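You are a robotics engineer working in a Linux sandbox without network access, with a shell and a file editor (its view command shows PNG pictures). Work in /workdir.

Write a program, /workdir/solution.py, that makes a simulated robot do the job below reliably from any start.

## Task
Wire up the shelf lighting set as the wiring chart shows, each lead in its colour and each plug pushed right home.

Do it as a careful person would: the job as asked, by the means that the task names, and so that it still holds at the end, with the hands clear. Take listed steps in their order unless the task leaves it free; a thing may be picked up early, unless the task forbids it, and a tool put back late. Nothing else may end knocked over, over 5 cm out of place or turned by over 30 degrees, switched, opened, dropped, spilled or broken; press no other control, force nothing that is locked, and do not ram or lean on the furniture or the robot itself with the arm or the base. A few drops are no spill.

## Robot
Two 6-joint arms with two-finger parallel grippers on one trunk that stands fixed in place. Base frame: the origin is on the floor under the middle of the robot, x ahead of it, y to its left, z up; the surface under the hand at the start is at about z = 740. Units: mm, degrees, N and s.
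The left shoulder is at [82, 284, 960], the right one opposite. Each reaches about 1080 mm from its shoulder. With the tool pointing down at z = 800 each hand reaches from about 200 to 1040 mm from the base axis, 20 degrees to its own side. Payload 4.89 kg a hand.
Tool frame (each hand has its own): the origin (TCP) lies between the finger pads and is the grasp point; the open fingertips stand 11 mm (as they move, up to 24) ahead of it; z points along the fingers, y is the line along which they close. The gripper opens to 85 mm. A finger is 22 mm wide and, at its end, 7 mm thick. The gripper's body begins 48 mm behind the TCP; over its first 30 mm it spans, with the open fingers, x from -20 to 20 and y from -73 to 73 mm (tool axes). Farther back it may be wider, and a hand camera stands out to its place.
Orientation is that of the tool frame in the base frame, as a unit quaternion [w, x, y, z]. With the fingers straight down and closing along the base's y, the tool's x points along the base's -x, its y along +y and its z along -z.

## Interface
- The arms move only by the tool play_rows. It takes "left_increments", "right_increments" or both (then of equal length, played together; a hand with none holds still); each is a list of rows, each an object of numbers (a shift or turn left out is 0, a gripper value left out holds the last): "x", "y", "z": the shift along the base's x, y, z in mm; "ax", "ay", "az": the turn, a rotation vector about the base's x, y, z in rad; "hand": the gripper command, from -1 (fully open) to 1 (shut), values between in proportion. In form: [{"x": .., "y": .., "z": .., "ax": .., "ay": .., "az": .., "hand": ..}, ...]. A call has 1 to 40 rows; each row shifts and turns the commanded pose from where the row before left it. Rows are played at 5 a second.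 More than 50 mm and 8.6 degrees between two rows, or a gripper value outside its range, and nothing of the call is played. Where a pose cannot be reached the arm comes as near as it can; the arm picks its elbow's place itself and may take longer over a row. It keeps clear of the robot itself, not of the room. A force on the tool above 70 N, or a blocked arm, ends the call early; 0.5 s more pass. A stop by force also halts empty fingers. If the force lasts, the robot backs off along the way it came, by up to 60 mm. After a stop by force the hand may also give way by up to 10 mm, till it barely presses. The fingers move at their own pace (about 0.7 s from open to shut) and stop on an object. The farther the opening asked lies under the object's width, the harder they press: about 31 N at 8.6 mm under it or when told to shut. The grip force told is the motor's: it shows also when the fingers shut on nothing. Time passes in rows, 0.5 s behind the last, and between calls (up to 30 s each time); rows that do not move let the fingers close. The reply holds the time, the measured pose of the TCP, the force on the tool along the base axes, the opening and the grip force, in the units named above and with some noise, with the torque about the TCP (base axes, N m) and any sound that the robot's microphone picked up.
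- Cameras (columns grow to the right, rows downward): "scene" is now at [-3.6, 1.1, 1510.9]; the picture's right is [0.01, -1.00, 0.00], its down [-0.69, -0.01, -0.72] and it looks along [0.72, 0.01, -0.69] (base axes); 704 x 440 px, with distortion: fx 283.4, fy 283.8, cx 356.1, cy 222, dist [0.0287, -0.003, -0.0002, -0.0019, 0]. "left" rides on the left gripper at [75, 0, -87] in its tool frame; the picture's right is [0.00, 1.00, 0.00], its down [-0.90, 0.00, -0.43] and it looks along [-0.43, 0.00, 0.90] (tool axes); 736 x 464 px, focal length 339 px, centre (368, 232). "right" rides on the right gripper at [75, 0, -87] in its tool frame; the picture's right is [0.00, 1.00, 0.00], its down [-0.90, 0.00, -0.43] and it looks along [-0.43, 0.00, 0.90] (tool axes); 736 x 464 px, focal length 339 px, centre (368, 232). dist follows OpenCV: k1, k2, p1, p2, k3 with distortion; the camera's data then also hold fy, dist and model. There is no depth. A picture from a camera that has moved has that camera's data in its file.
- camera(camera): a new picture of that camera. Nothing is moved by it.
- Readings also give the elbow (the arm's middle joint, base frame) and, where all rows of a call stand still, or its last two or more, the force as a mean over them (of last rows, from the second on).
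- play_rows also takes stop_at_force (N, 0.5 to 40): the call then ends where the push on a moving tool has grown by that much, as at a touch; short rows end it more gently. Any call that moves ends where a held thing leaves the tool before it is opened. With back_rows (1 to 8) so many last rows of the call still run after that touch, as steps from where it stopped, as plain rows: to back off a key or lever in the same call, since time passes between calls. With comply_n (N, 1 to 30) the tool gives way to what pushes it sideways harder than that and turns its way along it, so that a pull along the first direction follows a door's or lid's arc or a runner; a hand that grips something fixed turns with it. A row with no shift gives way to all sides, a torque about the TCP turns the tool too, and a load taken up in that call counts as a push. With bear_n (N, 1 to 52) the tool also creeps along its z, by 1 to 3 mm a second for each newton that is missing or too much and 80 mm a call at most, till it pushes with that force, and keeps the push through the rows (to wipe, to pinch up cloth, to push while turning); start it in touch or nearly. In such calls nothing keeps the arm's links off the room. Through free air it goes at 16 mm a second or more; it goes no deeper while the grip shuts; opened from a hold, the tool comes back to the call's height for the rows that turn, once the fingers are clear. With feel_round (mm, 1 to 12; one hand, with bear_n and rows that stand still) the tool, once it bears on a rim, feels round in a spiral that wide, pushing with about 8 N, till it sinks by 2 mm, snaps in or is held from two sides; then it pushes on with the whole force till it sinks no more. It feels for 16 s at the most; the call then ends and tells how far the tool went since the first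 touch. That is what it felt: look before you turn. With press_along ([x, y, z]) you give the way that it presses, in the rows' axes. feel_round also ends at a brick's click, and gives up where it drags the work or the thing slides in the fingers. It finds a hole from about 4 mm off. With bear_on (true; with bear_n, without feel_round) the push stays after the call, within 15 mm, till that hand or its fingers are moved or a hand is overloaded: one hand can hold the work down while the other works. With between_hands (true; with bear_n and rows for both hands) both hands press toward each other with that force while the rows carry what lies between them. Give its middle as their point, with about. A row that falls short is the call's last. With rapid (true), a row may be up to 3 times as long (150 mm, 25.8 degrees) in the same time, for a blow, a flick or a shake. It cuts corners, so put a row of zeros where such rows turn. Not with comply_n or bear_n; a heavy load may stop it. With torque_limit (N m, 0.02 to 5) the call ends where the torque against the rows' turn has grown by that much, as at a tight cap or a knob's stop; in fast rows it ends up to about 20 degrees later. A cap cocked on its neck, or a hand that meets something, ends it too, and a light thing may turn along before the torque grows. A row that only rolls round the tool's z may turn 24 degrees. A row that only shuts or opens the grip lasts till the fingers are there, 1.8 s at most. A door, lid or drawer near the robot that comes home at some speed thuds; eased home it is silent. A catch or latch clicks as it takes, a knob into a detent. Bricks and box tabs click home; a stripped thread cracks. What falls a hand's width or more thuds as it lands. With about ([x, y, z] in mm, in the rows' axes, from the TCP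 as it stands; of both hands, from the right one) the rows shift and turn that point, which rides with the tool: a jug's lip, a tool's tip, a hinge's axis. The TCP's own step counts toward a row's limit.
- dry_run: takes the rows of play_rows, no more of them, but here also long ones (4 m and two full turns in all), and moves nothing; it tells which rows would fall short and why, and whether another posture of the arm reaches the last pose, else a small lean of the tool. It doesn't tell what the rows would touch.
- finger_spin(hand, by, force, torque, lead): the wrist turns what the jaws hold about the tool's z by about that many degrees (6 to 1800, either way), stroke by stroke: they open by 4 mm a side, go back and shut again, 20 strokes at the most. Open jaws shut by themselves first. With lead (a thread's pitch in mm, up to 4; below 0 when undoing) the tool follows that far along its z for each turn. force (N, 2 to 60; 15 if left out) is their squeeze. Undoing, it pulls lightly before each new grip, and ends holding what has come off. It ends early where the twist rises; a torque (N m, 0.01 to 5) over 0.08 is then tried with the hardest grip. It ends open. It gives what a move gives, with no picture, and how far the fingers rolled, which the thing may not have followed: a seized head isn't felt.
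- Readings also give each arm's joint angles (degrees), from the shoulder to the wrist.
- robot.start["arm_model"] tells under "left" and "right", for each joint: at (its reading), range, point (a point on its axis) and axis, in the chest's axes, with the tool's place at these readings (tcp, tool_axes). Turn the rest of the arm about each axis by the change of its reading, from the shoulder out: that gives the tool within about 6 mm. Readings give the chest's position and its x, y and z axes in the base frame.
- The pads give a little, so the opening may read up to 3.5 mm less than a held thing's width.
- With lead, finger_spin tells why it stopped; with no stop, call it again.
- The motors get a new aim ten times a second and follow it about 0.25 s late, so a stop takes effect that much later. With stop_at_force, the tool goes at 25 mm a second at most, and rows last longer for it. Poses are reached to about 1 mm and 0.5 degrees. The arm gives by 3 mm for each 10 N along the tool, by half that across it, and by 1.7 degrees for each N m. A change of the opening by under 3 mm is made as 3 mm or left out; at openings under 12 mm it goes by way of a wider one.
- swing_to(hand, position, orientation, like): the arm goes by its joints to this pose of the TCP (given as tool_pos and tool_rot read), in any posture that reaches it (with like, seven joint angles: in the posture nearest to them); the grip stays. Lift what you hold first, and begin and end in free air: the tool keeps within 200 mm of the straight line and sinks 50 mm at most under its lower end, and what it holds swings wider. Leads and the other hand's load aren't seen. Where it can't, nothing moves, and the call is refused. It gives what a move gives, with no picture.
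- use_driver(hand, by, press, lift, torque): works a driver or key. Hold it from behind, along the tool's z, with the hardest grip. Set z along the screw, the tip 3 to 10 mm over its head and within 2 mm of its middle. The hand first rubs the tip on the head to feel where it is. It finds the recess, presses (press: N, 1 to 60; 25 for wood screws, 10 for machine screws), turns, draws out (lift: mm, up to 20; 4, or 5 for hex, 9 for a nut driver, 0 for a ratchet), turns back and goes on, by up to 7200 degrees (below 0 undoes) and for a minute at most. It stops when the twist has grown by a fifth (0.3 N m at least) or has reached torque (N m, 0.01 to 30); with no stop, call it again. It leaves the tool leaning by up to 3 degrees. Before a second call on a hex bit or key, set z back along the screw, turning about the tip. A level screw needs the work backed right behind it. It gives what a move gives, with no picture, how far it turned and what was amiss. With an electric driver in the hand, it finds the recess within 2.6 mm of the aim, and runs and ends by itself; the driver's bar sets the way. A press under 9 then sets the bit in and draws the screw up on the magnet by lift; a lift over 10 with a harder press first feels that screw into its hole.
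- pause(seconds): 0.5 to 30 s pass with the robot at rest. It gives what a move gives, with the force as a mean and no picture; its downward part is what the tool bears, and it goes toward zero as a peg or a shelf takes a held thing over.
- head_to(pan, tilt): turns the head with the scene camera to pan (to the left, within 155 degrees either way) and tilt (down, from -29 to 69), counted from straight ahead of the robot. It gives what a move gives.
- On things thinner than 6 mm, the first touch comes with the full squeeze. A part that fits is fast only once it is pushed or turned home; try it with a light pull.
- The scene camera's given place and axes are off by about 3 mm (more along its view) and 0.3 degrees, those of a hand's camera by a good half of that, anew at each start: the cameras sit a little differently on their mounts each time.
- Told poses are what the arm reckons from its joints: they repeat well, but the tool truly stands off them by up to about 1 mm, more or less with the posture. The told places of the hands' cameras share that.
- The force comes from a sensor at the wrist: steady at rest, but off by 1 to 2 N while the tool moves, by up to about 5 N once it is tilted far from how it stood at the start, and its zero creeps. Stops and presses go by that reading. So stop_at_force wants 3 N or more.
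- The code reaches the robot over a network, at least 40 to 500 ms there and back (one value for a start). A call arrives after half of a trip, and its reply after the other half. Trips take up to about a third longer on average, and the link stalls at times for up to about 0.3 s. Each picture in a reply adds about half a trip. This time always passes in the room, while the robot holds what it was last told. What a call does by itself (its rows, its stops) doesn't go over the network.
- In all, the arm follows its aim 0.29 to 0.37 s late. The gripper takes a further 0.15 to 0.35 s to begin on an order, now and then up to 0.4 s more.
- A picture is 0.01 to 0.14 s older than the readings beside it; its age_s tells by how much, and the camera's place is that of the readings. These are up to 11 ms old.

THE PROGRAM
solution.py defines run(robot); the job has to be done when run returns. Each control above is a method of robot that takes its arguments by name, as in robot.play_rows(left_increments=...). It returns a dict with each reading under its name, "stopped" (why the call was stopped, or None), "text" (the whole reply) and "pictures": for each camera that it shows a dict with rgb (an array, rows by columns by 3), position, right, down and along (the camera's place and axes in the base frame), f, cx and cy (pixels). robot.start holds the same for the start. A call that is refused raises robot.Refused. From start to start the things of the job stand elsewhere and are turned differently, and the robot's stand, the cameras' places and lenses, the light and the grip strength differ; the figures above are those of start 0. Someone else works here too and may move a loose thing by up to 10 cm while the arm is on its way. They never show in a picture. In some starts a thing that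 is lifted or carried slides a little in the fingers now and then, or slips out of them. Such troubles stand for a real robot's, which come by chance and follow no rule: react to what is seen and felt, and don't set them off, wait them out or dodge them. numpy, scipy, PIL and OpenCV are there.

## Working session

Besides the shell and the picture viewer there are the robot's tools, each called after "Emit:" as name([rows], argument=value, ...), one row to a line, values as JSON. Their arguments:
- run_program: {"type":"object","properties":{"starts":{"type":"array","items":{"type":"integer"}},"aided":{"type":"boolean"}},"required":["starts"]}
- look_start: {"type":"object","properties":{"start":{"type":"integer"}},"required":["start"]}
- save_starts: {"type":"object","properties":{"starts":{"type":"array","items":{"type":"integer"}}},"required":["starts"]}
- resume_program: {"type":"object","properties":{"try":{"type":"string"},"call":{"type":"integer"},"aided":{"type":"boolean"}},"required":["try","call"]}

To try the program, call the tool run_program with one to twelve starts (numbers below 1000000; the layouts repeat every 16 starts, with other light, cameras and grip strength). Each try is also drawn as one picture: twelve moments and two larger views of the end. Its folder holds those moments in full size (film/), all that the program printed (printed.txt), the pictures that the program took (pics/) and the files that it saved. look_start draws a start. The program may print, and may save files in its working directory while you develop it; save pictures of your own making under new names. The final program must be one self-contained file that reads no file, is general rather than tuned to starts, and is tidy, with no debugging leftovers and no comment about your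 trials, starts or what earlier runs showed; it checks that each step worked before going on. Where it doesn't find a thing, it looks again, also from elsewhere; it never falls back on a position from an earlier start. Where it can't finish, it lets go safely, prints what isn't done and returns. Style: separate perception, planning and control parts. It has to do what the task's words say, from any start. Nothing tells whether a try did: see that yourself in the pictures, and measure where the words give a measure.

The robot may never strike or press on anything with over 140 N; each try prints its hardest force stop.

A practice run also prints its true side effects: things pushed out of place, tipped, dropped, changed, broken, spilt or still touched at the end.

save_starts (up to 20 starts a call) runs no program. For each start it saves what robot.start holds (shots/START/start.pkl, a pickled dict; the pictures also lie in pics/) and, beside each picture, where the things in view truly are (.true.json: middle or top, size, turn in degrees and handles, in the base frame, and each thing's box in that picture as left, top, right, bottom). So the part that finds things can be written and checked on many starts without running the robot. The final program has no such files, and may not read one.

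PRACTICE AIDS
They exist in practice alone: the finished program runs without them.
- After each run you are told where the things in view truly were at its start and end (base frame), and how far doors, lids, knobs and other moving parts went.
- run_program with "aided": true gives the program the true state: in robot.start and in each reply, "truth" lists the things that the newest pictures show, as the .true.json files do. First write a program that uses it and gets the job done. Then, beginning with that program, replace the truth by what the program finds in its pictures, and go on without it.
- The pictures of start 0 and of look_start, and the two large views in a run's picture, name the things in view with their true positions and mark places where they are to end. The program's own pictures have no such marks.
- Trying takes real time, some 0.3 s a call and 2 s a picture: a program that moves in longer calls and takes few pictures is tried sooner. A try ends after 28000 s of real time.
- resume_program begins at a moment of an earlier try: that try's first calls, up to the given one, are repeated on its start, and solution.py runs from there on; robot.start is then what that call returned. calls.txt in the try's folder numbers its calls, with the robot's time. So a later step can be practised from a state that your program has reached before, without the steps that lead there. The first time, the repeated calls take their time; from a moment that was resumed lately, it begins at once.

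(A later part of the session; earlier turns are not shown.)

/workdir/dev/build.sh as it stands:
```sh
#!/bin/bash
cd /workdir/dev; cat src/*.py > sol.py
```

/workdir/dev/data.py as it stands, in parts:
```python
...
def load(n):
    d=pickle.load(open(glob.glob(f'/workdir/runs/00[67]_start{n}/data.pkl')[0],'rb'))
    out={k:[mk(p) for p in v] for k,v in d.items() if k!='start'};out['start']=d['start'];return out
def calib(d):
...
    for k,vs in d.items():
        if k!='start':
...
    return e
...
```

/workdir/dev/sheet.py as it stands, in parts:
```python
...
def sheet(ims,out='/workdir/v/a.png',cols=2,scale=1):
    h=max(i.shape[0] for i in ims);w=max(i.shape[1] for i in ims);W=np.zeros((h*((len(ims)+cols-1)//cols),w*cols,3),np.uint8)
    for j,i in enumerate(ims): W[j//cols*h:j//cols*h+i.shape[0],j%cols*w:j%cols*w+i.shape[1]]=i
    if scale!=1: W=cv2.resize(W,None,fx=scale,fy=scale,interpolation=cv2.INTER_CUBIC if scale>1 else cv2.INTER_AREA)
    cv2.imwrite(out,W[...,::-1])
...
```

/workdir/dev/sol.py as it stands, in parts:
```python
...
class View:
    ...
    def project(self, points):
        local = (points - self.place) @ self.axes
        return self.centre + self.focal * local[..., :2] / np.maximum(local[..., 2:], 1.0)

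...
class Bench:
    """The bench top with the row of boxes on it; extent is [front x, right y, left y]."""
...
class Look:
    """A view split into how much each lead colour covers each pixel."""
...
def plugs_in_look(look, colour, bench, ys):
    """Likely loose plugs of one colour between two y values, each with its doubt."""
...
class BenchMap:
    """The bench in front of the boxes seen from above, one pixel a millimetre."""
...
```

```bash
cd /workdir/dev; cat src/30_lead_vision.py
```

```text
# ======================================================================================
# Perception: plugs and leads
# ======================================================================================

# Each lead's red, green and blue as multiples of the bench's.
LEAD_TINTS = {"red": (1.46, 0.68, 0.83), "yellow": (1.68, 1.78, 0.75),
              "blue": (0.52, 1.0, 2.3), "white": (1.8, 2.24, 2.85)}


@dataclass
class Bench:
    """The bench top with the row of boxes on it; extent is [front x, right y, left y]."""
    z: float
    row: Row
    extent: np.ndarray = None

    def margin(self, points):
        """How far points lie inside the front and side edges."""
        if self.extent is None:
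            return np.full(np.shape(points)[:-1], np.inf)
        x, y = points[..., 0], points[..., 1]
        return np.minimum(x - self.extent[0], np.minimum(y - self.extent[1], self.extent[2] - y))


class Look:
    """A view split into how much each lead colour covers each pixel."""

    def __init__(self, view, bench):
        self.view = view
        height, width = view.rgb.shape[:2]
        floor = view.on_plane(grid(np.arange(0, height, 2), np.arange(0, width, 2))[..., ::-1], bench.z * UP, UP)
        ahead = (view.depth(floor) > 0) & (bench.row.gap(floor) > 1) & (bench.margin(floor) > 2)
        self.gripper = view.gripper_mask()
        self.on_bench = np.kron(ahead, np.ones((2, 2), bool))[:height, :width] & ~self.gripper
        rgb = cv2.GaussianBlur(view.rgb.astype(np.float32), (0, 0), 0.6) + 4
        pixels = rgb[::3, ::3][self.on_bench[::3, ::3]]
        brown = pixels[(pixels[:, 0] > 1.25 * pixels[:, 2]) & (pixels[:, 0] < 2.4 * pixels[:, 2])]
        relative = rgb / np.median(brown if len(brown) > 50 else rgb.reshape(-1, 3), axis=0)
        red, blue = np.log(relative[..., 0] / relative[..., 1]), np.log(relative[..., 2] / relative[..., 1])
        self.brightness = relative[..., 1]
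        self.wood = np.hypot(red, blue) < 0.13
        cool = blue - red
        near_blue = cv2.dilate((cool > 0.9).astype(np.uint8), np.ones((5, 5), np.uint8)) > 0
        near_blue &= (self.brightness < 1.4) | (cool > 0.9)
        kinds = {"red": (red > 0.03) & (red > -1.2 * blue) & (cool < 0.1), "yellow": (blue < -0.03) & (red <= -1.2 * blue),
                 "blue": (cool > 0) & near_blue, "white": (cool > 0) & ~near_blue}
        self.cover = {}
        for colour, tint in LEAD_TINTS.items():
            wood, lead = np.moveaxis(relative @ np.linalg.pinv(np.array([(1, 1, 1), tint], np.float32)), -1, 0)
            share = lead / np.maximum(lead + np.maximum(wood, 0), 1e-3)
            self.cover[colour] = (np.clip((share - 0.08) / 0.72, 0, 1) * kinds[colour]).astype(np.float32)
        self.anything = np.minimum(sum(self.cover.values()), 1)

    def telling(self, colour):
        """Where the picture can tell this colour from what lies behind it."""
        return self.on_bench if colour == "white" else ~self.gripper


@dataclass(eq=False)
class Plug:
    """A plug: the middle of its body and the way its pin points; socket is where it is seated."""
    colour: str
    centre: np.ndarray
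    heading: float
    pitch: float = 0.0
    roll: float = 0.0
    doubt: float = 0.0
    socket: Socket = None

    @property
    def axes(self):
        return frame(self.heading, self.pitch, self.roll)

    def along(self, distance):
        return self.centre + distance * self.axes[:, 0]

    @property
    def tail(self):
        return self.along(-BODY_LENGTH / 2 - BOOT_LENGTH)

    @property
    def tip(self):
        return self.along(BODY_LENGTH / 2 + PIN_LENGTH[self.colour])


def seated_plug(socket, row):
    return Plug(socket.colour, socket.point - BODY_LENGTH / 2 * row.inward, row.heading, socket=socket)


def plug_parts(colour):
    """Points on the plug's three convex parts (body, boot and pin), in its own axes."""
    def circle(x, radius):
        angles = np.arange(16) * math.pi / 8
        return np.c_[np.full(16, x), radius * np.cos(angles), radius * np.sin(angles)]

    half, bevel = BODY_LENGTH / 2, 2.2
    rounds = np.array([d for d in itertools.product((0, 1), repeat=3) if any(d)], float)
    corner = np.array([half, BODY_WIDTH / 2, BODY_WIDTH / 2]) - bevel + bevel * rounds / np.linalg.norm(rounds, axis=1)[:, None]
    tip, radius = half + PIN_LENGTH[colour], PIN_RADIUS[colour]
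    return (np.vstack([corner * signs for signs in itertools.product((-1, 1), repeat=3)]),
            np.vstack([circle(-half, 4.2), circle(-half - BOOT_LENGTH, 3.0)]),
            np.vstack([circle(half, radius), circle(tip - 0.5 * radius, radius), circle(tip, 0.5 * radius)]))


PLUG_PARTS = {colour: plug_parts(colour) for colour in COLOURS}


def plug_hulls(view, plug):
    """Each part's outline in a picture: (its corners in the plug's axes, their pixels)."""
    hulls, axes = [], plug.axes
    for points in PLUG_PARTS[plug.colour]:
        uv = view.project(plug.centre + points @ axes.T)
        order = cv2.convexHull(uv.astype(np.float32), returnPoints=False).ravel()
        hulls.append((points[order], uv[order]))
    return hulls


def plug_mask(view, plug, grow=0):
    mask = np.zeros(view.rgb.shape[:2], np.uint8)
    for _, uv in plug_hulls(view, plug):
        cv2.fillConvexPoly(mask, (uv * 16).round().astype(np.int32), 1, shift=4)
    return cv2.dilate(mask, np.ones((2 * grow + 1,) * 2, np.uint8)) > 0


def plug_outline(view, plug):
    """Points round the plug's silhouette: in its own axes, their outward normals in the picture,
    and the number of the part that each belongs to."""
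    hulls, found = plug_hulls(view, plug), []
    sides = []
    for _, uv in hulls:
        edges = np.roll(uv, -1, 0) - uv
        lengths = np.maximum(np.linalg.norm(edges, axis=1), 1e-9)
        sides.append((lengths, np.c_[edges[:, 1], -edges[:, 0]] / lengths[:, None]))
    scale = view.focal / view.depth(plug.centre)
    for k, ((points, uv), (lengths, normals)) in enumerate(zip(hulls, sides)):
        run = np.r_[0, np.cumsum(lengths)]
        stops = np.arange(0, run[-1], 1.3 * scale)
        index = np.minimum(np.searchsorted(run, stops, "right") - 1, len(uv) - 1)
        share = ((stops - run[index]) / lengths[index])[:, None]
        local = points[index] * (1 - share) + np.roll(points, -1, 0)[index] * share
        pixels = uv[index] * (1 - share) + np.roll(uv, -1, 0)[index] * share
        keep = local[:, 0] > -BODY_LENGTH / 2 - BOOT_LENGTH + 1
        for j, (_, other) in enumerate(hulls):
            if j != k:
                keep &= (pixels @ sides[j][1].T - (other * sides[j][1]).sum(1)).max(1) > 0.8 * scale
        found.append((local[keep], normals[index][keep], np.full(keep.sum(), k)))
    return [np.concatenate(column) for column in zip(*found)]


def outline_misses(look, plug, reach, telling):
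    """Per outline point, how far outward (mm) the picture's edge lies; NaN where none is in reach.
    Also gives the points, their normals, and whether the picture can tell and shows the plug there."""
    view = look.view
    local, normals, parts = plug_outline(view, plug)
    scale = view.focal / view.depth(plug.centre)
    steps = np.linspace(-reach, reach, 25)
    pixels = view.project(plug.centre + local @ plug.axes.T)
    uv = pixels[:, None] + normals[:, None] * (steps * scale)[:, None]
    pin = parts == 2
    cover = np.where(pin[:, None], sample(look.cover["white"], uv), sample(look.cover[plug.colour], uv))
    beyond = pixels + normals * 0.8 * scale
    usable = np.where(pin, sample(telling["white"], beyond), sample(telling[plug.colour], beyond)) > 0.99
    falls = (cover[:, :-1] >= 0.5) & (cover[:, 1:] < 0.5)
    places = steps[:-1] + (steps[1] - steps[0]) * (cover[:, :-1] - 0.5) / np.maximum(cover[:, :-1] - cover[:, 1:], 1e-6)
    nearest = np.where(falls, np.abs(places), np.inf).argmin(1)
    misses = np.where(falls.any(1) & usable, places[np.arange(len(places)), nearest], np.nan)
    filled = sample(look.anything, pixels - normals * 1.1 * scale) > 0.4
    return misses, local, normals / scale, usable, filled


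def moved_plug(plug, change):
    """The plug shifted along its level axes (forward, left, up) and turned (heading, pitch, roll)."""
    return Plug(plug.colour, plug.centre + frame(plug.heading) @ change[:3], plug.heading + change[3],
                plug.pitch + change[4], plug.roll + change[5])


def fit_plug(looks, guess, leeway, starts=((0, 0, 0),), telling=None):
    """Fits the plug's shape to its outline in these looks. leeway is how far the guess may be off,
    as for moved_plug; starts are (forward, left, heading) changes to begin from. Gives the plug and
    the share of its outline that the pictures bear out."""
    leeway, results = np.asarray(leeway, float), []
    telling = telling or [{c: look.telling(c).astype(np.float32) for c in {"white", guess.colour}} for look in looks]
    for forward, left, turn in starts:
        change = np.array([forward, left, 0, turn, 0, 0], float)
        for reach in (5.0, 4.0, 3.0, 2.2, 1.6, 1.3, 1.2, 1.2):
            plug = moved_plug(guess, change)
            nudged = [moved_plug(guess, change + 0.1 * unit) for unit in np.eye(6)]
            placings = [(p.centre, p.axes.T) for p in [plug] + nudged]
            normal, right, tally = np.diag(leeway ** -2), -change / leeway ** 2, np.zeros(3)
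            for look, tells in zip(looks, telling):
                misses, local, normals, usable, filled = outline_misses(look, plug, reach, tells)
                seen = ~np.isnan(misses)
                uv = look.view.project(np.array([centre + local[seen] @ axes for centre, axes in placings]))
                jacobian = ((uv[1:] - uv[0]) * normals[seen]).sum(-1).T / 0.1
                weight = (1 + (misses[seen] / (0.35 * reach)) ** 2) ** -2 / 0.55 ** 2
                normal = normal + (jacobian.T * weight) @ jacobian
                right = right + (jacobian.T * weight) @ misses[seen]
                tally += (np.abs(misses[seen]) < 0.7).sum(), (usable & ~filled).sum(), usable.sum()
            change = change + np.linalg.solve(normal, right)
        results.append(((tally[0] - tally[1]) / max(tally[2], 25), change))
    quality, change = max(results, key=lambda r: r[0] - 0.004 * ((r[1] / leeway) ** 2).sum())
    return moved_plug(guess, change), float(quality)


def cord_room(look):
    """Per pixel, how deep it lies inside any lead's silhouette (pixels); large where it can't be told."""
    mask = (look.anything > 0.4) | look.gripper | (~look.on_bench & ~look.wood)
    fine = cv2.resize(np.where(mask, np.maximum(look.anything, 0.6), look.anything), None, fx=2, fy=2) > 0.45
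    return cv2.resize(cv2.distanceTransform(fine.astype(np.uint8), cv2.DIST_L2, 3), mask.shape[::-1]) / 2


def things_round(looks, plug, bench):
    """Points inside other cords and plugs that stand up round a plug, higher than a cord lying flat."""
    spread = np.arange(-34, 34.1, 1.25)
    local = np.stack(np.meshgrid(spread, spread, np.arange(4.8, 42, 1.25), indexing="ij"), -1).reshape(-1, 3)
    points = np.array([plug.centre[0], plug.centre[1], bench.z]) + local @ frame(plug.heading).T
    foreign = np.zeros(len(points), bool)
    for look in looks:
        view = look.view
        uv = view.project(points)
        inside = sample(cord_room(look), uv, 50) * view.depth(points) / view.focal > 1.35
        plain = (look.anything > 0.5) & look.on_bench & ~plug_mask(view, plug, 2)
        foreign = (foreign | (sample(plain.astype(np.float32), uv) > 0.5))[inside]
        points = points[inside]
    return points[foreign]


def plug_pattern(colour):
    """Places round a plug seen from above: on its body, on its boot, on its pin, and off it."""
    def patch(xs, ys):
        return np.array(list(itertools.product(xs, ys)), float)

    tip = BODY_LENGTH / 2 + PIN_LENGTH[colour]
    return (patch(np.linspace(-11.5, 11.5, 7), (-4.8, -2.4, 0, 2.4, 4.8)),
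            np.vstack([patch((-16, -19), (-2, 2)), patch((-22, -25), (0,))]),
            patch(np.linspace(17, tip - 2, 3), (0,)),
            np.vstack([patch((-9, -3, 3, 9), (-11.5, 11.5)), patch((18, 21), (-7.5, -5.5, 5.5, 7.5)),
                       patch((-19, -22, -26), (-7, 7)), patch((tip + 3.5, tip + 7), (-1.5, 1.5))]))


def plugs_in_look(look, colour, bench, ys):
    """Likely loose plugs of one colour between two y values, each with its doubt."""
    xs = np.arange(bench.extent[0] - 30, bench.row.middle[0] + 30)
    ys = np.arange(ys[0] - 45, ys[1] + 45)
    places = np.dstack([grid(xs, ys), np.full((len(xs), len(ys)), bench.z + BODY_WIDTH / 2 + 0.5)])
    uv = look.view.project(places)
    own, metal, anything = (sample(layer, uv) for layer in (look.cover[colour], look.cover["white"], look.anything))
    told = sample(look.telling(colour).astype(np.float32), uv)
    if colour == "white":
        own = own * np.clip((sample(look.brightness, uv) - 0.7) / 0.3, 0, 1)
    present = np.maximum(own * (0.35 + 0.65 * told), 0.55 * (anything - own))
    on_cost, pin_cost = -np.log(0.04 + 0.96 * present), -np.log(0.15 + 0.85 * np.maximum(metal, 0.5 * anything))
    off_cost = -np.log(1 - 0.8 * own * told)
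    solid = (cv2.blur(own * told, (9, 9)) > 0.55) & (cv2.blur(np.minimum(anything, 1), (9, 9)) > 0.85)
    solid &= (bench.row.gap(places) > 4) & (bench.margin(places) > -5)
    solid[:40], solid[-30:], solid[:, :45], solid[:, -45:] = False, False, False, False
    cells = np.argwhere(solid[::2, ::2]) * 2.0
    if not len(cells):
        return []
    body, boot, pin, off = plug_pattern(colour)

    def doubts(middles, headings):
        turn = np.radians(headings)[..., None]
        total = 0
        for pattern, cost, weight in ((body, on_cost, 0.5), (boot, on_cost, 0.6), (pin, pin_cost, 0.8), (off, off_cost, 0.5)):
            x = middles[..., :1] + np.cos(turn) * pattern[:, 0] - np.sin(turn) * pattern[:, 1]
            y = middles[..., 1:] + np.sin(turn) * pattern[:, 0] + np.cos(turn) * pattern[:, 1]
            total = total + weight * sample(cost.astype(np.float32), np.stack([y, x], -1)).sum(-1)
        return total

    headings = np.arange(0, 360, 10.0)
    table = doubts(cells[:, None], headings[None])
    fine = np.array(list(itertools.product((-1, 0, 1), (-1, 0, 1), (-5, -2.5, 0, 2.5, 5))))
    plugs = []
    while table.min() < 20 and len(plugs) < 12:
        k, j = np.unravel_index(table.argmin(), table.shape)
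        tries = doubts(cells[k] + fine[:, :2], headings[j] + fine[:, 2])
        best = fine[tries.argmin()]
        centre = np.r_[cells[k] + best[:2] + [xs[0], ys[0]], bench.z + BODY_WIDTH / 2]
        plugs.append(Plug(colour, centre, wrap(headings[j] + best[2]), doubt=float(tries.min())))
        offsets = (cells - cells[k]) @ frame(headings[j])[:2, :2]
        table[(np.abs(offsets[:, 0]) < 20) & (np.abs(offsets[:, 1]) < 9)] = np.inf
    return plugs


def overlapping(first, second):
    offset = (second.centre - first.centre) @ frame(first.heading)
    return abs(offset[0]) < 20 and abs(offset[1]) < 9


class BenchMap:
    """The bench in front of the boxes seen from above, one pixel a millimetre."""

    def __init__(self, looks, bench):
        middle = bench.row.middle
        self.looks, self.bench = looks, bench
        self.origin = np.array([middle[0] - 400, middle[1] - 700])
        cells = grid(np.arange(420.0), np.arange(1400.0)) + self.origin
        self.places = np.dstack([cells, np.full(cells.shape[:2], bench.z + CORD_RADIUS + 1)])
        self.cover = {colour: np.zeros(cells.shape[:2], np.float32) for colour in COLOURS}
        self.wood, self.seen = np.zeros(cells.shape[:2], bool), np.zeros(cells.shape[:2], bool)
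        stations = np.array([look.view.place[1] for look in looks])
        nearest = np.abs(cells[0, :, 1, None] - stations).min(1)
        self.strips = []
        for look, station in zip(looks, stations):
            columns = np.flatnonzero(np.abs(cells[0, :, 1] - station) < nearest + 5)
            strip = np.s_[:, columns[0]:columns[-1] + 1]
            self.strips.append(cells[0, columns[[0, -1]], 1])
            uv = look.view.project(self.places[strip])
            seen = sample((~look.gripper).astype(np.float32), uv) > 0.99
            self.seen[strip] |= seen
            self.wood[strip] |= seen & (sample(look.wood.astype(np.float32), uv) > 0.5)
            for colour in COLOURS:
                cover = sample(look.cover[colour], uv) * seen
                if colour == "white":
                    cover *= np.clip((sample(look.brightness, uv) - 0.8) / 0.4, 0, 1)
                self.cover[colour][strip] = np.maximum(self.cover[colour][strip], cover)
        self.known = self.seen & (bench.row.gap(self.places) > 1) & (bench.margin(self.places) > 0)
        for colour in COLOURS:
            self.cover[colour] *= self.known
        self.anything = np.minimum(sum(self.cover.values()), 1)

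    def pixels(self, points):
        return (np.asarray(points)[..., :2] - self.origin)[..., ::-1]

    def at(self, layer, points, outside=0):
        return sample(layer, self.pixels(points), outside)

    def bench_extent(self):
        """[front x, right y, left y] of the wooden top, as far as it was seen."""
        rows = np.flatnonzero(self.wood[:, 400:1000].mean(1) > 0.5)
        front = rows[0] if len(rows) else 100
        columns = np.flatnonzero(self.wood[front:front + 250].mean(0) > 0.4)
        sides = columns[[0, -1]] if len(columns) else np.array([0, 1399])
        return np.r_[self.origin[0] + front, self.origin[1] + sides]

    def plugs(self, colour, seated):
        """Likely loose plugs of one colour, the surest first."""
        found = [plug for look, (low, high) in zip(self.looks, self.strips)
                 for plug in plugs_in_look(look, colour, self.bench, (low - 10, high + 10))]
        kept = []
        for plug in sorted(found, key=lambda p: p.doubt):
            if not any(overlapping(other, plug) for other in kept + seated):
                kept.append(plug)
        return kept

    def shows_seated(self, plug):
        """Whether the nearest look shows this plug standing out of its socket."""
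        look = min(self.looks, key=lambda look: abs(look.view.place[1] - plug.centre[1]))
        points = plug.centre + np.array(list(itertools.product(np.linspace(-13, 1, 5), (-3, 0, 3), (0,)))) @ plug.axes.T
        uv = look.view.project(np.vstack([points, plug.along(-17), plug.along(-21)]))
        return bool(sample(look.cover[plug.colour], uv).mean() > 0.4 and sample(look.anything, uv).mean() > 0.85)


class Trace:
    """Follows a cord from a plug along all smooth ways that the map allows, for its whole length."""
    STEP = 6.0
    TURNS = np.radians([-26, -16, -9, -4, 0, 4, 9, 16, 26])
    TURN_COSTS = np.array([4.0, 1.7, 0.6, 0.12, 0, 0.12, 0.6, 1.7, 4.0])
    BEAM = 600
    LENGTH_SPREAD = 6.0

    def __init__(self, bench_map, costs, plug):
        self.origin = bench_map.origin
        start = cord_start(bench_map, plug)
        across = np.array([-2, -1, 0, 1, 2.0])
        points = np.repeat(start + across[:, None] * direction(plug.heading + 90)[:2], 5, 0)
        angles = np.radians(plug.heading + 180 + np.tile(across * 6, 5))
        totals = 0.1 * (np.repeat(across, 5) ** 2 + np.tile(across, 5) ** 2)
        self.steps = [(points, angles, totals, None)]
        for _ in range(round((CORD_LENGTH + 4 * self.LENGTH_SPREAD) / self.STEP)):
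            angles = (angles[:, None] + self.TURNS).ravel()
            parents = np.repeat(np.arange(len(points)), len(self.TURNS))
            stride = self.STEP * np.c_[np.cos(angles), np.sin(angles)]
            points = points[parents] + stride
            totals = (totals[:, None] + self.TURN_COSTS).ravel() + bench_map.at(
                costs, np.array([points, points - stride / 2]), 1.5).sum(0)
            order = np.argsort(totals)[:4 * self.BEAM]
            cells = np.c_[points[order] / 1.6, angles[order] % (2 * math.pi) / 0.12].astype(np.int64) % 4096
            keep = order[np.sort(np.unique(cells @ [1 << 24, 1 << 12, 1], return_index=True)[1])[:self.BEAM]]
            points, angles, totals = points[keep], angles[keep], totals[keep]
            self.steps.append((points, angles, totals, parents[keep]))

    def path(self, step, index):
        points = []
        for places, _, _, parents in self.steps[step::-1]:
            points.append(places[index])
            index = None if parents is None else parents[index]
        return np.array(points[::-1])

    def open_end(self):
        """(cost, path) of the best way of the cord's full length, wherever it ends."""
        step = round(CORD_LENGTH / self.STEP)
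        return float(self.steps[step][2][0]), self.path(step, 0)

    def to(self, bench_map, plug):
        """(cost, path) of the best way that ends in this plug's boot."""
        goal, best = cord_start(bench_map, plug), (np.inf, 0, 0)
        for step in range(len(self.steps) - 10, len(self.steps)):
            points, angles, totals, _ = self.steps[step]
            ahead, aside = ((goal - points) @ frame(plug.heading)[:2, :2]).T
            costs = (totals + (aside / 3) ** 2 + (np.maximum(np.abs(ahead) - self.STEP / 2, 0) / 2) ** 2
                     + (wrap(np.degrees(angles) - plug.heading) / 18) ** 2
                     + ((step * self.STEP + ahead - CORD_LENGTH) / self.LENGTH_SPREAD) ** 2)
            best = min(best, (float(costs.min()), step, int(costs.argmin())))
        return best[0], self.path(*best[1:])


def cord_start(bench_map, plug):
    """Where the map shows the end of a plug's boot."""
    if plug.socket is None:
        return plug.tail[:2]
    view = min((look.view for look in bench_map.looks), key=lambda view: abs(view.place[1] - plug.centre[1]))
    return view.on_plane(view.project(plug.tail), bench_map.places[0, 0], UP)[:2]


def cord_costs(bench_map, colour):
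    """Per pixel, the cost of laying a cord of this colour over it."""
    own = cv2.GaussianBlur(bench_map.cover[colour], (0, 0), 0.8)
    hidden = cv2.GaussianBlur(np.maximum(bench_map.anything - bench_map.cover[colour], 0.7 * ~bench_map.known), (0, 0), 1.0)
    return -np.log(np.clip(own / 0.8 + 0.6 * hidden, 0.1, 1)).astype(np.float32)


@dataclass(eq=False)
class Lead:
    """A lead with its one or two found ends; path runs from the first. sureness is by how much any
    other pairing of its first end fits worse."""
    colour: str
    ends: list
    path: np.ndarray
    sureness: float = 0.0


OPEN_END_COST = 28.0
LOST_LEAD_COST = 150.0


def pair_ends(ends, costs, count):
    """All ways to make up to count leads of these ends, as (cost, pairs), the best first. costs
    has (i, j) for two ends and (i, i) for a lead whose other end wasn't found."""
    ways = []

    def extend(free, pairs, total):
        if len(pairs) == count or not free:
            if all(ends[k].socket is None for k in free):
                ways.append((total + LOST_LEAD_COST * (count - len(pairs)), pairs))
            return
        first = free[0]
        if ends[first].socket is None:
            extend(free[1:], pairs, total)
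        for other in free:
            if (first, other) in costs:
                extend([k for k in free[1:] if k != other], pairs + [(first, other)], total + costs[first, other])

    extend(list(range(len(ends))), [], 0.0)
    return sorted(ways, key=lambda way: way[0])


def find_leads(bench_map, colour, count, seated, prejudice):
    """The leads of one colour. prejudice(a, b) is an added cost for pairing two ends."""
    loose = bench_map.plugs(colour, seated)
    wanted = 2 * count - len(seated)
    ends = seated + loose[:wanted] + [plug for plug in loose[wanted:wanted + 3] if plug.doubt < 14]
    layer = cord_costs(bench_map, colour)
    traces = [Trace(bench_map, layer, end) for end in ends]
    costs, paths = {}, {}
    for i, trace in enumerate(traces):
        cost, paths[i, i] = trace.open_end()
        costs[i, i] = cost + ends[i].doubt + OPEN_END_COST
        for j in range(i + 1, len(ends)):
            (there, path), (back, back_path) = trace.to(bench_map, ends[j]), traces[j].to(bench_map, ends[i])
            if min(there, back) < 130:
                costs[i, j] = min(there, back) + ends[i].doubt + ends[j].doubt + prejudice(ends[i], ends[j])
                paths[i, j] = path if there <= back else back_path[::-1]
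    ways = pair_ends(ends, costs, count)
    if not ways:
        return []
    leads = []
    for i, j in ways[0][1]:
        rival = next((total for total, pairs in ways if (i, j) not in pairs), np.inf)
        leads.append(Lead(colour, [ends[i]] if i == j else [ends[i], ends[j]], paths[i, j], rival - ways[0][0]))
    return leads
```

```bash
cd /workdir/dev; cat base.py data.py t5.py viz.py sheet.py; cat e4.py
```

```text
import math, time, pickle, sys
import numpy as np, cv2
from scipy.spatial.transform import Rotation as Rot
def quat2R(q): return Rot.from_quat([q[1],q[2],q[3],q[0]]).as_matrix()
def R2quat(R):
    q=Rot.from_matrix(R).as_quat(); return [float(q[3]),float(q[0]),float(q[1]),float(q[2])]
def toolR(yaw,tilt):
    return Rot.from_euler('z',yaw,degrees=True).as_matrix()@Rot.from_euler('y',-tilt,degrees=True).as_matrix()@np.diag([-1.,1,-1])
def ray(c,u,v):
    uv=np.stack([np.asarray(u,float),np.asarray(v,float)],-1)
    if 'dist' in c:
        K=np.array([[c['f'],0,c['cx']],[0,c.get('fy',c['f']),c['cy']],[0,0,1.]])
        n=cv2.undistortPoints(uv.reshape(-1,1,2),K,np.array(c['dist'],float)).reshape(uv.shape)
    else: n=(uv-[c['cx'],c['cy']])/c['f']
    return n[...,:1]*np.array(c['right'])+n[...,1:]*np.array(c['down'])+np.array(c['along'])
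def hit(c,u,v,z):
    d=ray(c,u,v);p=np.array(c['position']);return p+d*((z-p[2])/d[...,2:3])
def proj(c,P):
    d=np.asarray(P,float)-np.array(c['position']);z=d@np.array(c['along']);x=d@np.array(c['right'])/z;y=d@np.array(c['down'])/z
    if 'dist' in c:
        k1,k2,p1,p2,k3=c['dist'];r=x*x+y*y;g=1+k1*r+k2*r*r+k3*r**3
        x,y=x*g+2*p1*x*y+p2*(r+2*x*x),y*g+p1*(r+2*y*y)+2*p2*x*y
    return np.stack([c['cx']+c['f']*x,c['cy']+c.get('fy',c['f'])*y],-1)
class H:
    def __init__(s,robot): s.r=robot; s.st=dict(robot.start); s.log=[]
    def up(s,rep):
        s.st.update(rep); return rep
    def pose(s,h): return np.array(s.st[h+'_tool_pos'],float),quat2R(s.st[h+'_tool_rot'])
    def rows(s,h,p,R,step=40,hand=None):
        p0,R0=s.pose(h);d=np.array(p,float)-p0;w=Rot.from_matrix(R@R0.T).as_rotvec()
        n=max(1,math.ceil(np.linalg.norm(d)/step),math.ceil(np.degrees(np.linalg.norm(w))/8))
        row=dict(zip(('x','y','z','ax','ay','az'),map(float,np.r_[d,w]/n)))
        if hand is not None: row['hand']=hand
        return [dict(row) for _ in range(n)]
    def move(s,h,p,R,step=40,hand=None,**kw):
        t=time.time();rows=s.rows(h,p,R,step,hand)
        rep=s.up(s.r.play_rows(**{h+'_increments':rows},**kw))
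        p1,R1=s.pose(h)
        if np.linalg.norm(p1-p)>3 or rep["stopped"]: print("move",h,np.round(p,1),'err',np.round(p1-p,1),round(float(np.degrees(Rot.from_matrix(R1@R.T).magnitude())),2),'F',rep[h+'_force'],'w',rep[h+'_grip_width'],rep['stopped'],'clk',rep['clock'],'rows',len(rows),'real %.1f'%(time.time()-t),list(rep.get('pictures',{})))
        return rep
    def pic(s,c,name):
        t=time.time();rep=s.up(s.r.camera(camera=c));p=dict(rep['pictures'][c]);p['state']={k:v for k,v in s.st.items() if k not in('pictures','arm_model')}
        pickle.dump(p,open(name+'.pkl','wb'));print('pic',name,'real %.1f'%(time.time()-t));return p
def W(w): return 1-2*w/85
def play(h,rows,hand='left',quiet=False,**kw):
    r=h.up(h.r.play_rows(**{hand+'_increments':rows},**kw))
    ex={k:v for k,v in r.items() if not k.startswith(('left_','right_','chest','head','left j','right j','stopped in')) and k not in('text','pictures','stopped','clock')}
    if not quiet: print('  ',r[hand+'_tool_pos'],'F',r[hand+'_force'],'w',r[hand+'_grip_width'],(r['stopped'] or '')[:60],r['clock'],ex or '')
    return r
def ortho(c,z,x0,x1,y0,y1,s):
    X,Y=np.meshgrid(np.arange(x1,x0,-s),np.arange(y1,y0,-s),indexing='ij')
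    uv=proj(c,np.stack([X,Y,np.full(X.shape,float(z))],-1)).astype(np.float32)
    return cv2.remap(c['rgb'],uv[...,0],uv[...,1],cv2.INTER_LINEAR)
def ctrl(c):
    o=ortho(c,785,650,1250,-700,700,4.).astype(np.float32)
    g=np.log(o.mean(-1)+8);brown=(np.log((o[...,0]+4)/(o[...,2]+4))>.3).astype(np.float32)
    inner=cv2.blur(g,(58,26));front=np.roll(cv2.blur(g,(58,10)),-30,0);bf=np.roll(cv2.blur(brown,(120,30)),-45,0)
    side=np.minimum(np.roll(cv2.blur(g,(12,14)),42,1),np.roll(cv2.blur(g,(12,14)),-42,1))
    sc=(np.minimum(front,side)-inner)*bf;sc[-50:]=0
    i,j=np.unravel_index(sc.argmax(),sc.shape);return 1250-4*i,700-4*j,sc.max()
import glob,pickle,numpy as np,sol,time
from base import quat2R
MA=np.array([[0,1,0],[-.9028,0,-.4301],[-.4301,0,.9028]]).T
def mk(p,h=None):
    h=h or p['hand'];s=p['state'];v=sol.View(p,np.array(s[h+'_tool_pos']),quat2R(s[h+'_tool_rot']),s[h+'_grip_width'],np.array([75.3,0,-87.4]),MA);v.hand=h;v.truth=s.get('truth');v.target=p.get('target');return v
def load(n):
    d=pickle.load(open(glob.glob(f'/workdir/runs/00[67]_start{n}/data.pkl')[0],'rb'))
    out={k:[mk(p) for p in v] for k,v in d.items() if k!='start'};out['start']=d['start'];return out
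def calib(d):
    e={h:sol.true_mount([v for v in d['sweep'] if v.hand==h]) for h in sol.HANDS}
    for k,vs in d.items():
        if k!='start':
            for v in vs: v.place=v.from_tool(e[v.hand])
    return e
N=[0,1,2,3,4,5,7,8,13,14]
from data import *
from sheet import sheet
import viz,sys
np.set_printoptions(precision=1,suppress=True,linewidth=200)
ims=[]
for n in N:
    d=load(n);calib(d);row=sol.find_row(d['sweep'],740);b=sol.Bench(740.,row);t0=time.time()
    m=sol.BenchMap([sol.Look(v,b) for v in d['survey']],b);b.extent=m.bench_extent();t1=time.time()
    m=sol.BenchMap([sol.Look(v,b) for v in d['survey']],b);t2=time.time()
    leads=[l for c in sol.COLOURS for l in sol.find_leads(m,c,4 if c=='white' else 1,[],lambda a,b:0)]
    T={tuple(t['centre']):t for v in d['survey'] for t in v.truth};err=[];ok=0
    for l in leads:
        for e in l.ends:
            t=min((t for t in T.values() if 'plug' in t['name']),key=lambda t:np.linalg.norm(e.centre-t['centre']));err.append((e.tip+e.tail)/2-t['centre'])
        if len(l.ends)==2: ok+=any(max(min(np.linalg.norm(e.tail-c) for c in t['corners']) for e in l.ends)<8 for t in T.values() if 'lead' in t['name'])
    L=[np.linalg.norm(np.diff(np.vstack([l.ends[0].tail[:2],l.path[1:-1],l.ends[-1].tail[:2]]),axis=0),axis=1).sum() for l in leads]
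    print(n,row.middle,b.extent,'t %.1f %.1f'%(t2-t1,time.time()-t2),'ok',ok,'err',np.abs(err).max(0)[:2],'sure',[int(min(99,l.sureness)) for l in leads],'L',np.round(L),'doubt',max(round(e.doubt) for l in leads for e in l.ends),[round(p.doubt) for p in m.plugs('white',[])[8:]])
    if n in (4,13,14): ims.append(viz.draw(m,leads))
    pickle.dump((row,b.extent),open(f'/tmp/row{n}.pkl','wb'))
sheet(ims,cols=1)
import numpy as np,cv2,sol
PAL=[(255,0,255),(0,255,255),(0,255,0),(255,128,0)]
def mosaic(m):
    out=np.zeros(m.places.shape[:2]+(3,),np.uint8)
    for look,(a,b) in zip(m.looks,m.strips):
        s=np.s_[:,int(round(a-m.origin[1])):int(round(b-m.origin[1]))+1];out[s]=sol.sample(look.view.rgb,look.view.project(m.places[s]))
    return out
def draw(m,leads,extra=()):
    im=np.ascontiguousarray(mosaic(m)[::-1,::-1]);H,W=im.shape[:2]
    P=lambda p:(np.array([W-1,H-1])-m.pixels(p)).round().astype(np.int32);w=0
    for l in leads:
        c=PAL[w%4] if l.colour=='white' else (0,0,0);w+=l.colour=='white'
        for p in P(l.path): cv2.circle(im,tuple(int(x) for x in p),1,c,-1)
        for e in l.ends:
            cv2.arrowedLine(im,tuple(P(e.tail).tolist()),tuple(P(e.tip).tolist()),c,1)
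            if e.socket is None: cv2.putText(im,'%.0f/%.0f'%(e.doubt,min(l.sureness,99)),tuple((P(e.centre)+[-10,-10]).tolist()),0,.38,(255,255,0),1)
    for p in extra: cv2.circle(im,tuple(P(p).tolist()),6,(255,255,255),1)
    return im[:335,110:-110]
def outline(look,plug,S=4,r=40,pts=None):
    v=look.view;c=v.project(plug.centre).round().astype(int);r=int(r*v.focal/v.depth(plug.centre));S=S*60/r
    im=cv2.warpAffine(v.rgb,np.array([[-S,0,S*(c[0]+r)],[0,-S,S*(c[1]+r)]],float),(int(2*r*S),int(2*r*S)),flags=cv2.INTER_CUBIC)
    loc,n,_=sol.plug_outline(v,plug)
    for p in (c+r-v.project(plug.centre+loc@plug.axes.T))*S: cv2.circle(im,tuple(int(round(x)) for x in p),1,(0,255,0),-1)
    if pts is not None and len(pts):
        for p in (c+r-v.project(pts))*S: cv2.circle(im,tuple(int(round(x)) for x in p),0,(255,0,255),-1)
    return im
import sys,pickle,numpy as np,cv2
def load(f):
    return pickle.load(open(f,'rb'))['rgb'] if f.endswith('pkl') else cv2.imread(f)[...,::-1]
def sheet(ims,out='/workdir/v/a.png',cols=2,scale=1):
    h=max(i.shape[0] for i in ims);w=max(i.shape[1] for i in ims);W=np.zeros((h*((len(ims)+cols-1)//cols),w*cols,3),np.uint8)
    for j,i in enumerate(ims): W[j//cols*h:j//cols*h+i.shape[0],j%cols*w:j%cols*w+i.shape[1]]=i
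    if scale!=1: W=cv2.resize(W,None,fx=scale,fy=scale,interpolation=cv2.INTER_CUBIC if scale>1 else cv2.INTER_AREA)
    cv2.imwrite(out,W[...,::-1])
if __name__=='__main__':
    sheet([load(f)[::-1,::-1] if 'scene' not in f else load(f) for f in sys.argv[1:]])
import sys; sys.path.insert(0,'/workdir/dev')
from base import *
from kin import Kin
CAM=np.array([75,0,-87.])
def run(robot):
    h=H(robot);out={'start':{k:v for k,v in robot.start.items() if k!='pictures'}}
    things=robot.start['truth']; things=things['things'] if isinstance(things,dict) else things
    y0=250 if np.mean([t['centre'][1] for t in things])>180 else 40
    K={a:Kin(robot.start,a) for a in('left','right')}
    def both(pl,Rl,pr,Rr,hand=None):
        L=h.rows('left',pl,Rl,45,hand);R=h.rows('right',pr,Rr,45,hand);n=max(len(L),len(R))
        h.up(robot.play_rows(left_increments=L+[{}]*(n-len(L)),right_increments=R+[{}]*(n-len(R))))
    def pic(c,name):
        rep=h.up(robot.camera(camera=c));p=dict(rep['pictures'][c]);p['state']={k:v for k,v in h.st.items() if k not in('pictures','arm_model','text')};p['hand']=c
        out.setdefault(name,[]).append(p)
    R=toolR(0,45)
    for k in range(4):
        both([840,600-160*k,884],R,[840,-40-160*(3-k) if False else -40-160*k,884],R);pic('left','sweep');pic('right','sweep')
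    both([700,560,1000],toolR(0,0),[840,y0-150,930],toolR(0,55));pic('right','chart')
    h.move('right',[880,y0-130,900],toolR(0,65));pic('right','chart')
    Rl,Rr=toolR(90,-12),toolR(-90,-12)
    for k in range(3):
        both(np.array([780,y0+475-190*k,1020])-Rl@CAM,Rl,np.array([780,y0-95-190*k,1020])-Rr@CAM,Rr);pic('left','survey');pic('right','survey')
    both([680,y0+500,850],toolR(0,0),[680,y0-520,850],toolR(0,0));pic('left','fing');pic('right','fing')
    both([680,y0+500,850],toolR(0,0),[680,y0-520,850],toolR(0,0),hand=W(25));both([680,y0+500,850],toolR(0,0),[680,y0-520,850],toolR(0,0));pic('left','fing25');pic('right','fing25')
    both([560,560,1000],toolR(0,0),[560,-560,1000],toolR(0,0),hand=-1.)
    plugs={tuple(t['centre']):t for p in out['survey'] for t in p['state']['truth'] if 'plug' in t['name']}
    plugs=sorted(plugs.values(),key=lambda t:-(t['centre'][2]+.6*('white' in t['name'])+.001*t['centre'][0]))
    n=0
    for t in plugs:
        c=np.array(t['centre']);a='left' if c[1]>y0 else 'right';hd=90 if a=='left' else -90;R=toolR(hd,0)
        f=np.array([0,np.sign(hd),0.]);o=(-85,85) if c[0]<780 else (-130,20)
        C=[c+[o[0],0,0]-15*f,c+[o[1],0,0]-15*f,c-140*f];P=[np.array([x[0],x[1],930])-R@CAM for x in C]
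        if any(K[a].ik(p,R) is None for p in P): continue
        for p in P: h.move(a,p,R);pic(a,'close%d'%n);out['close%d'%n][-1]['target']=t
        h.move(a,[620,560 if a=='left' else -560,950],R,45)
        n+=1
        if n==3:break
    pickle.dump(out,open('data.pkl','wb'))
```

View /workdir/start0/pics/000_scene.png

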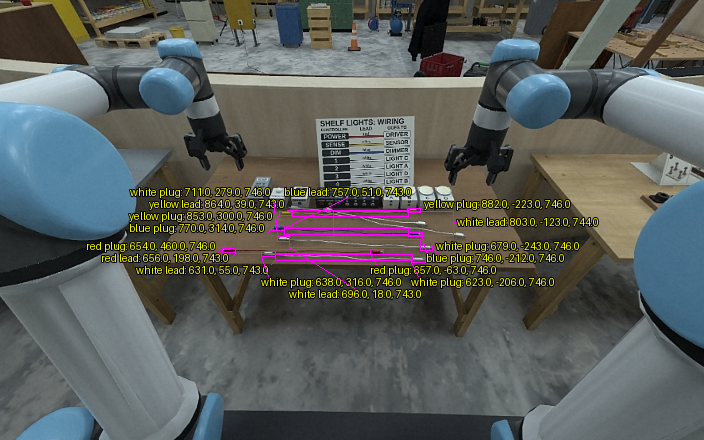

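```bash
cd /workdir/dev; ./build.sh; rm -f ../v/a.png; sed -i 's/if n in (4,13,14)/if n in (0,7,13)/' t5.py; python t5.py; cat kin.py
```

```text
0 [896.   36.5 763.8] [ 605.  -595.5  695.5] t 0.3 1.0 ok 6 err [ 64.1 172.9] sure [27, 27, 27, 23, 27, 26, 25] L [477. 477. 476. 473. 477. 475. 477.] doubt 3 []
1 [895.2 -13.8 763.8] [ 603.2 -645.8  647.2] t 0.2 1.1 ok 6 err [114.2  70.3] sure [27, 27, 27, 27, 27, 27, 26] L [477. 479. 478. 478. 479. 477. 474.] doubt 0 [16, 17]
2 [894.4 -62.6 763.8] [ 603.4 -692.6  598.4] t 0.2 1.1 ok 6 err [124.4 120.1] sure [27, 27, 26, 27, 24, 23, 27] L [476. 478. 476. 478. 475. 475. 476.] doubt 5 [12]
3 [896.5  36.7 763.8] [ 604.5 -597.3  697.7] t 0.2 1.3 ok 6 err [181.5 118.8] sure [27, 27, 27, 27, 27, 27, 27] L [480. 481. 480. 478. 479. 479. 482.] doubt 0 []
4 [893.6  35.5 763.8] [ 603.6 -596.5  693.5] t 0.2 1.0 ok 6 err [168.5 116. ] sure [27, 27, 27, 24, 27, 27, 25] L [476. 477. 479. 474. 478. 476. 476.] doubt 3 []
5 [895.  -63.8 763.8] [ 604.  -692.8  598.2] t 0.2 1.1 ok 6 err [196.   71.4] sure [27, 27, 27, 27, 27, 26, 24] L [477. 477. 477. 476. 475. 475. 479.] doubt 3 [11, 11, 15]
7 [894.7 -63.2 763.8] [ 605.7 -695.2  597.8] t 0.2 1.0 ok 5 err [103.4  60.7] sure [27, 27, 27, 27, 28, 27, 27] L [478. 477. 477. 477. 946. 480. 480.] doubt 0 []
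8 [895.2  35.8 763.8] [ 604.2 -596.2  694.8] t 0.2 1.0 ok 6 err [74.3 64.7] sure [27, 27, 27, 27, 26, 27, 27] L [476. 476. 477. 474. 475. 475. 476.] doubt 0 []
13 [895.9 236.6 763.8] [ 602.9 -395.4  895.6] t 0.2 1.0 ok 6 err [100.9 167.9] sure [27, 27, 27, 27, 27, 27, 22] L [476. 477. 475. 477. 475. 477. 475.] doubt 4 []
14 [896.5  36.5 763.8] [ 603.5 -597.5  697.5] t 0.2 1.1 ok 6 err [111.4 137. ] sure [27, 27, 27, 27, 20, 27, 27] L [478. 478. 479. 479. 476. 478. 478.] doubt 1 [12, 14, 17]
from base import *
class Kin:
    def __init__(s,start,h):
        m=start['arm_model'][h];k=[0,1,3,4,5,6]
        C=np.array(start['chest axes'],float).T;o=np.array(start['chest position'],float)
        s.at=np.radians(np.array(m['at'])[k]);s.rng=np.radians(np.array(m['range'])[k]);s.pt=np.array(m['point'])[k]@C.T+o;ax=np.array(m['axis'])[k]@C.T
        s.ax=ax/np.linalg.norm(ax,axis=1,keepdims=True);s.tcp=C@m['tcp']+o;s.R=C@np.array(m['tool_axes']).T
    def fk(s,q):
        R=np.eye(3);t=np.zeros(3);pts=[];axs=[]
        for i in range(6):
            pts.append(R@s.pt[i]+t);axs.append(R@s.ax[i])
            Q=cv2.Rodrigues(s.ax[i]*(q[i]-s.at[i]))[0];t=t+R@(s.pt[i]-Q@s.pt[i]);R=R@Q
        return R@s.tcp+t,R@s.R,np.array(pts),np.array(axs)
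    def ik(s,p,R,q=None):
        q=(s.at if q is None else q).copy()
        for it in range(60):
            p0,R0,pts,axs=s.fk(q);e=np.r_[p-p0,300*cv2.Rodrigues(R@R0.T)[0].ravel()]
            if np.linalg.norm(e)<.2: return q
            J=np.vstack([np.cross(axs,p0-pts).T,300*axs.T]);dq=np.linalg.solve(J.T@J+25*np.eye(6),J.T@e)
            q=np.clip(q+dq*min(1,.3/np.abs(dq).max()),s.rng[:,0],s.rng[:,1])
        return None
if __name__=='__main__':
    st=pickle.load(open('../shots/0/start.pkl','rb'));K=Kin(st,'left')
    print(np.degrees(K.ik(np.array([760,330,900.]),toolR(0,20))).round(1))
    for yaw in (0,90,-90):
      for tilt in (0,10,20,30):
        print(yaw,tilt,end=': ')
        for y in range(-300,800,100):
            q=K.ik(np.array([885,y,775.]),toolR(yaw,tilt));print(y,'--' if q is None else int(np.degrees(q[2])),end=' | ')
        print()
```

View /workdir/v/a.png

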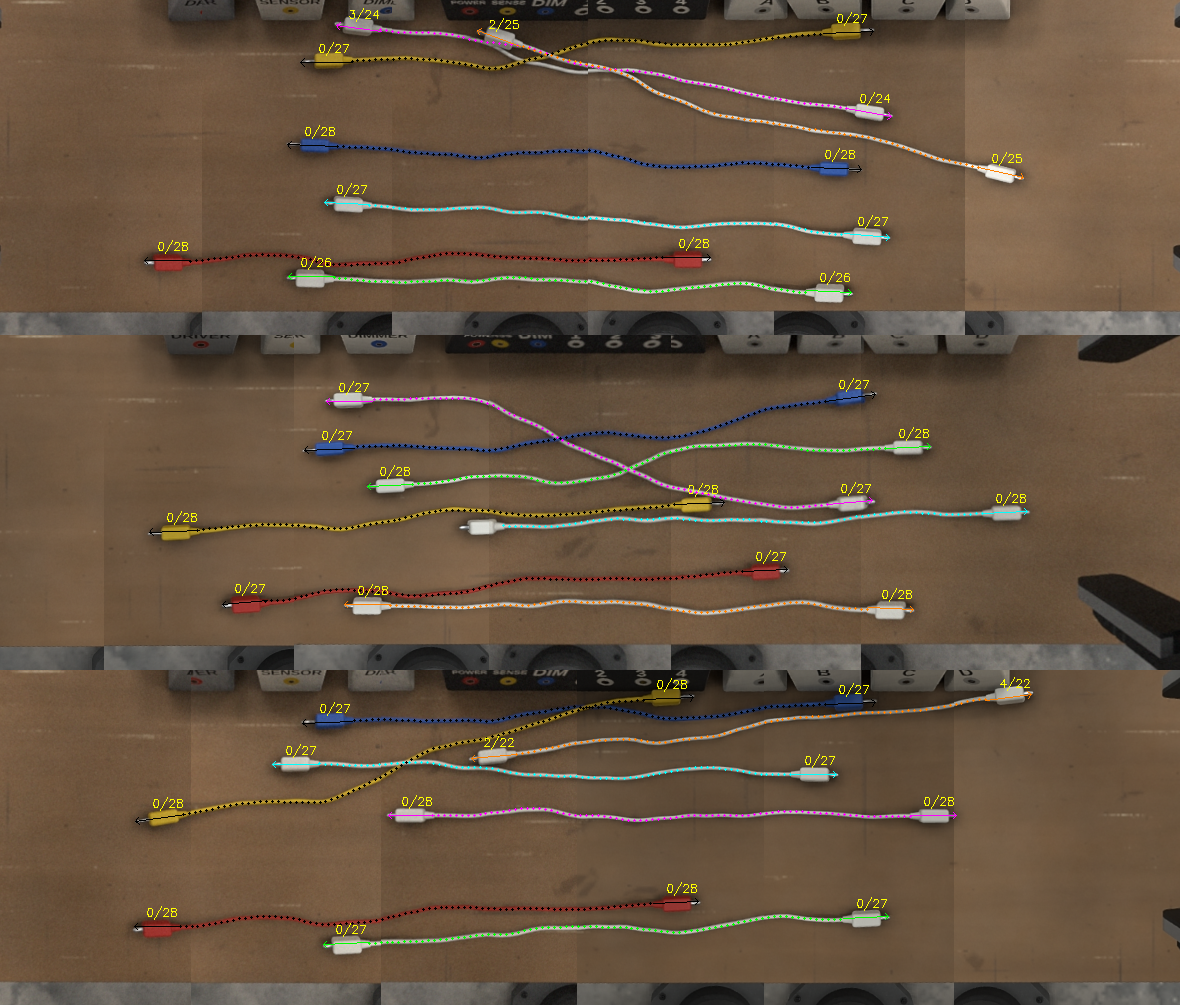

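```bash
cd /workdir/dev; rm -f ../v/a.png; cat > t6.py <<'E'
from data import *
from sheet import sheet
import cv2
n=7
d=load(n);calib(d);row,ext=pickle.load(open(f'/tmp/row{n}.pkl','rb'));b=sol.Bench(740.,row,ext)
L=[sol.Look(v,b) for v in d['survey']]
m=sol.BenchMap(L,b)
for l,s in zip(L,m.strips):
    print(l.view.place.round(),s,[(p.centre.round(),round(p.doubt)) for p in sol.plugs_in_look(l,'white',b,(s[0]-10,s[1]+10))])
l=L[4];c=l.view.project(np.array([747,45,747.])).astype(int);print(c,l.view.rgb[c[1],c[0]])
s=np.s_[c[1]-50:c[1]+50,c[0]-50:c[0]+50]
g=lambda a:np.dstack([(a[s]*255).astype(np.uint8)]*3)
sheet([l.view.rgb[s],g(l.cover['white']),g(l.anything),g(l.on_bench*1.)],cols=4,scale=3)
E
python t6.py
```

```text
[ 780.  513. 1020.] [417.80831421 635.80831421] []
[ 781.  -54. 1016.] [-149.19168579   41.80831421] [(array([724.,  36., 746.]), 10)]
[ 778.  326. 1019.] [227.80831421 421.80831421] []
[ 780. -241. 1017.] [-339.19168579 -145.19168579] [(array([ 747., -324.,  746.]), 0), (array([ 642., -348.,  746.]), 18)]
[ 779.  134. 1019.] [ 37.80831421 231.80831421] [(array([848., 178., 746.]), 0), (array([764., 137., 746.]), 0), (array([645., 159., 746.]), 0), (array([723.,  43., 746.]), 7)]
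[ 779. -434. 1017.] [-763.19168579 -335.19168579] [(array([ 802., -382.,  746.]), 0), (array([ 641., -365.,  746.]), 0), (array([ 737., -479.,  746.]), 0)]
[412  22] [123  99  75]Traceback (most recent call last):
  File "/workdir/dev/t6.py", line 13, in <module>
    sheet([l.view.rgb[s],g(l.cover['white']),g(l.anything),g(l.on_bench*1.)],cols=4,scale=3)
    ~~~~~^^^^^^^^^^^^^^^^^^^^^^^^^^^^^^^^^^^^^^^^^^^^^^^^^^^^^^^^^^^^^^^^^^^^^^^^^^^^^^^^^^^
  File "/workdir/dev/sheet.py", line 7, in sheet
    if scale!=1: W=cv2.resize(W,None,fx=scale,fy=scale,interpolation=cv2.INTER_CUBIC if scale>1 else cv2.INTER_AREA)
                   ~~~~~~~~~~^^^^^^^^^^^^^^^^^^^^^^^^^^^^^^^^^^^^^^^^^^^^^^^^^^^^^^^^^^^^^^^^^^^^^^^^^^^^^^^^^^^^^^^
cv2.error: OpenCV(4.12.0) /io/opencv/modules/imgproc/src/resize.cpp:4208: error: (-215:Assertion failed) !ssize.empty() in function 'resize'
```

View /workdir/v/a.png

```text
The path /workdir/v/a.png does not exist. Please provide a valid path.
```

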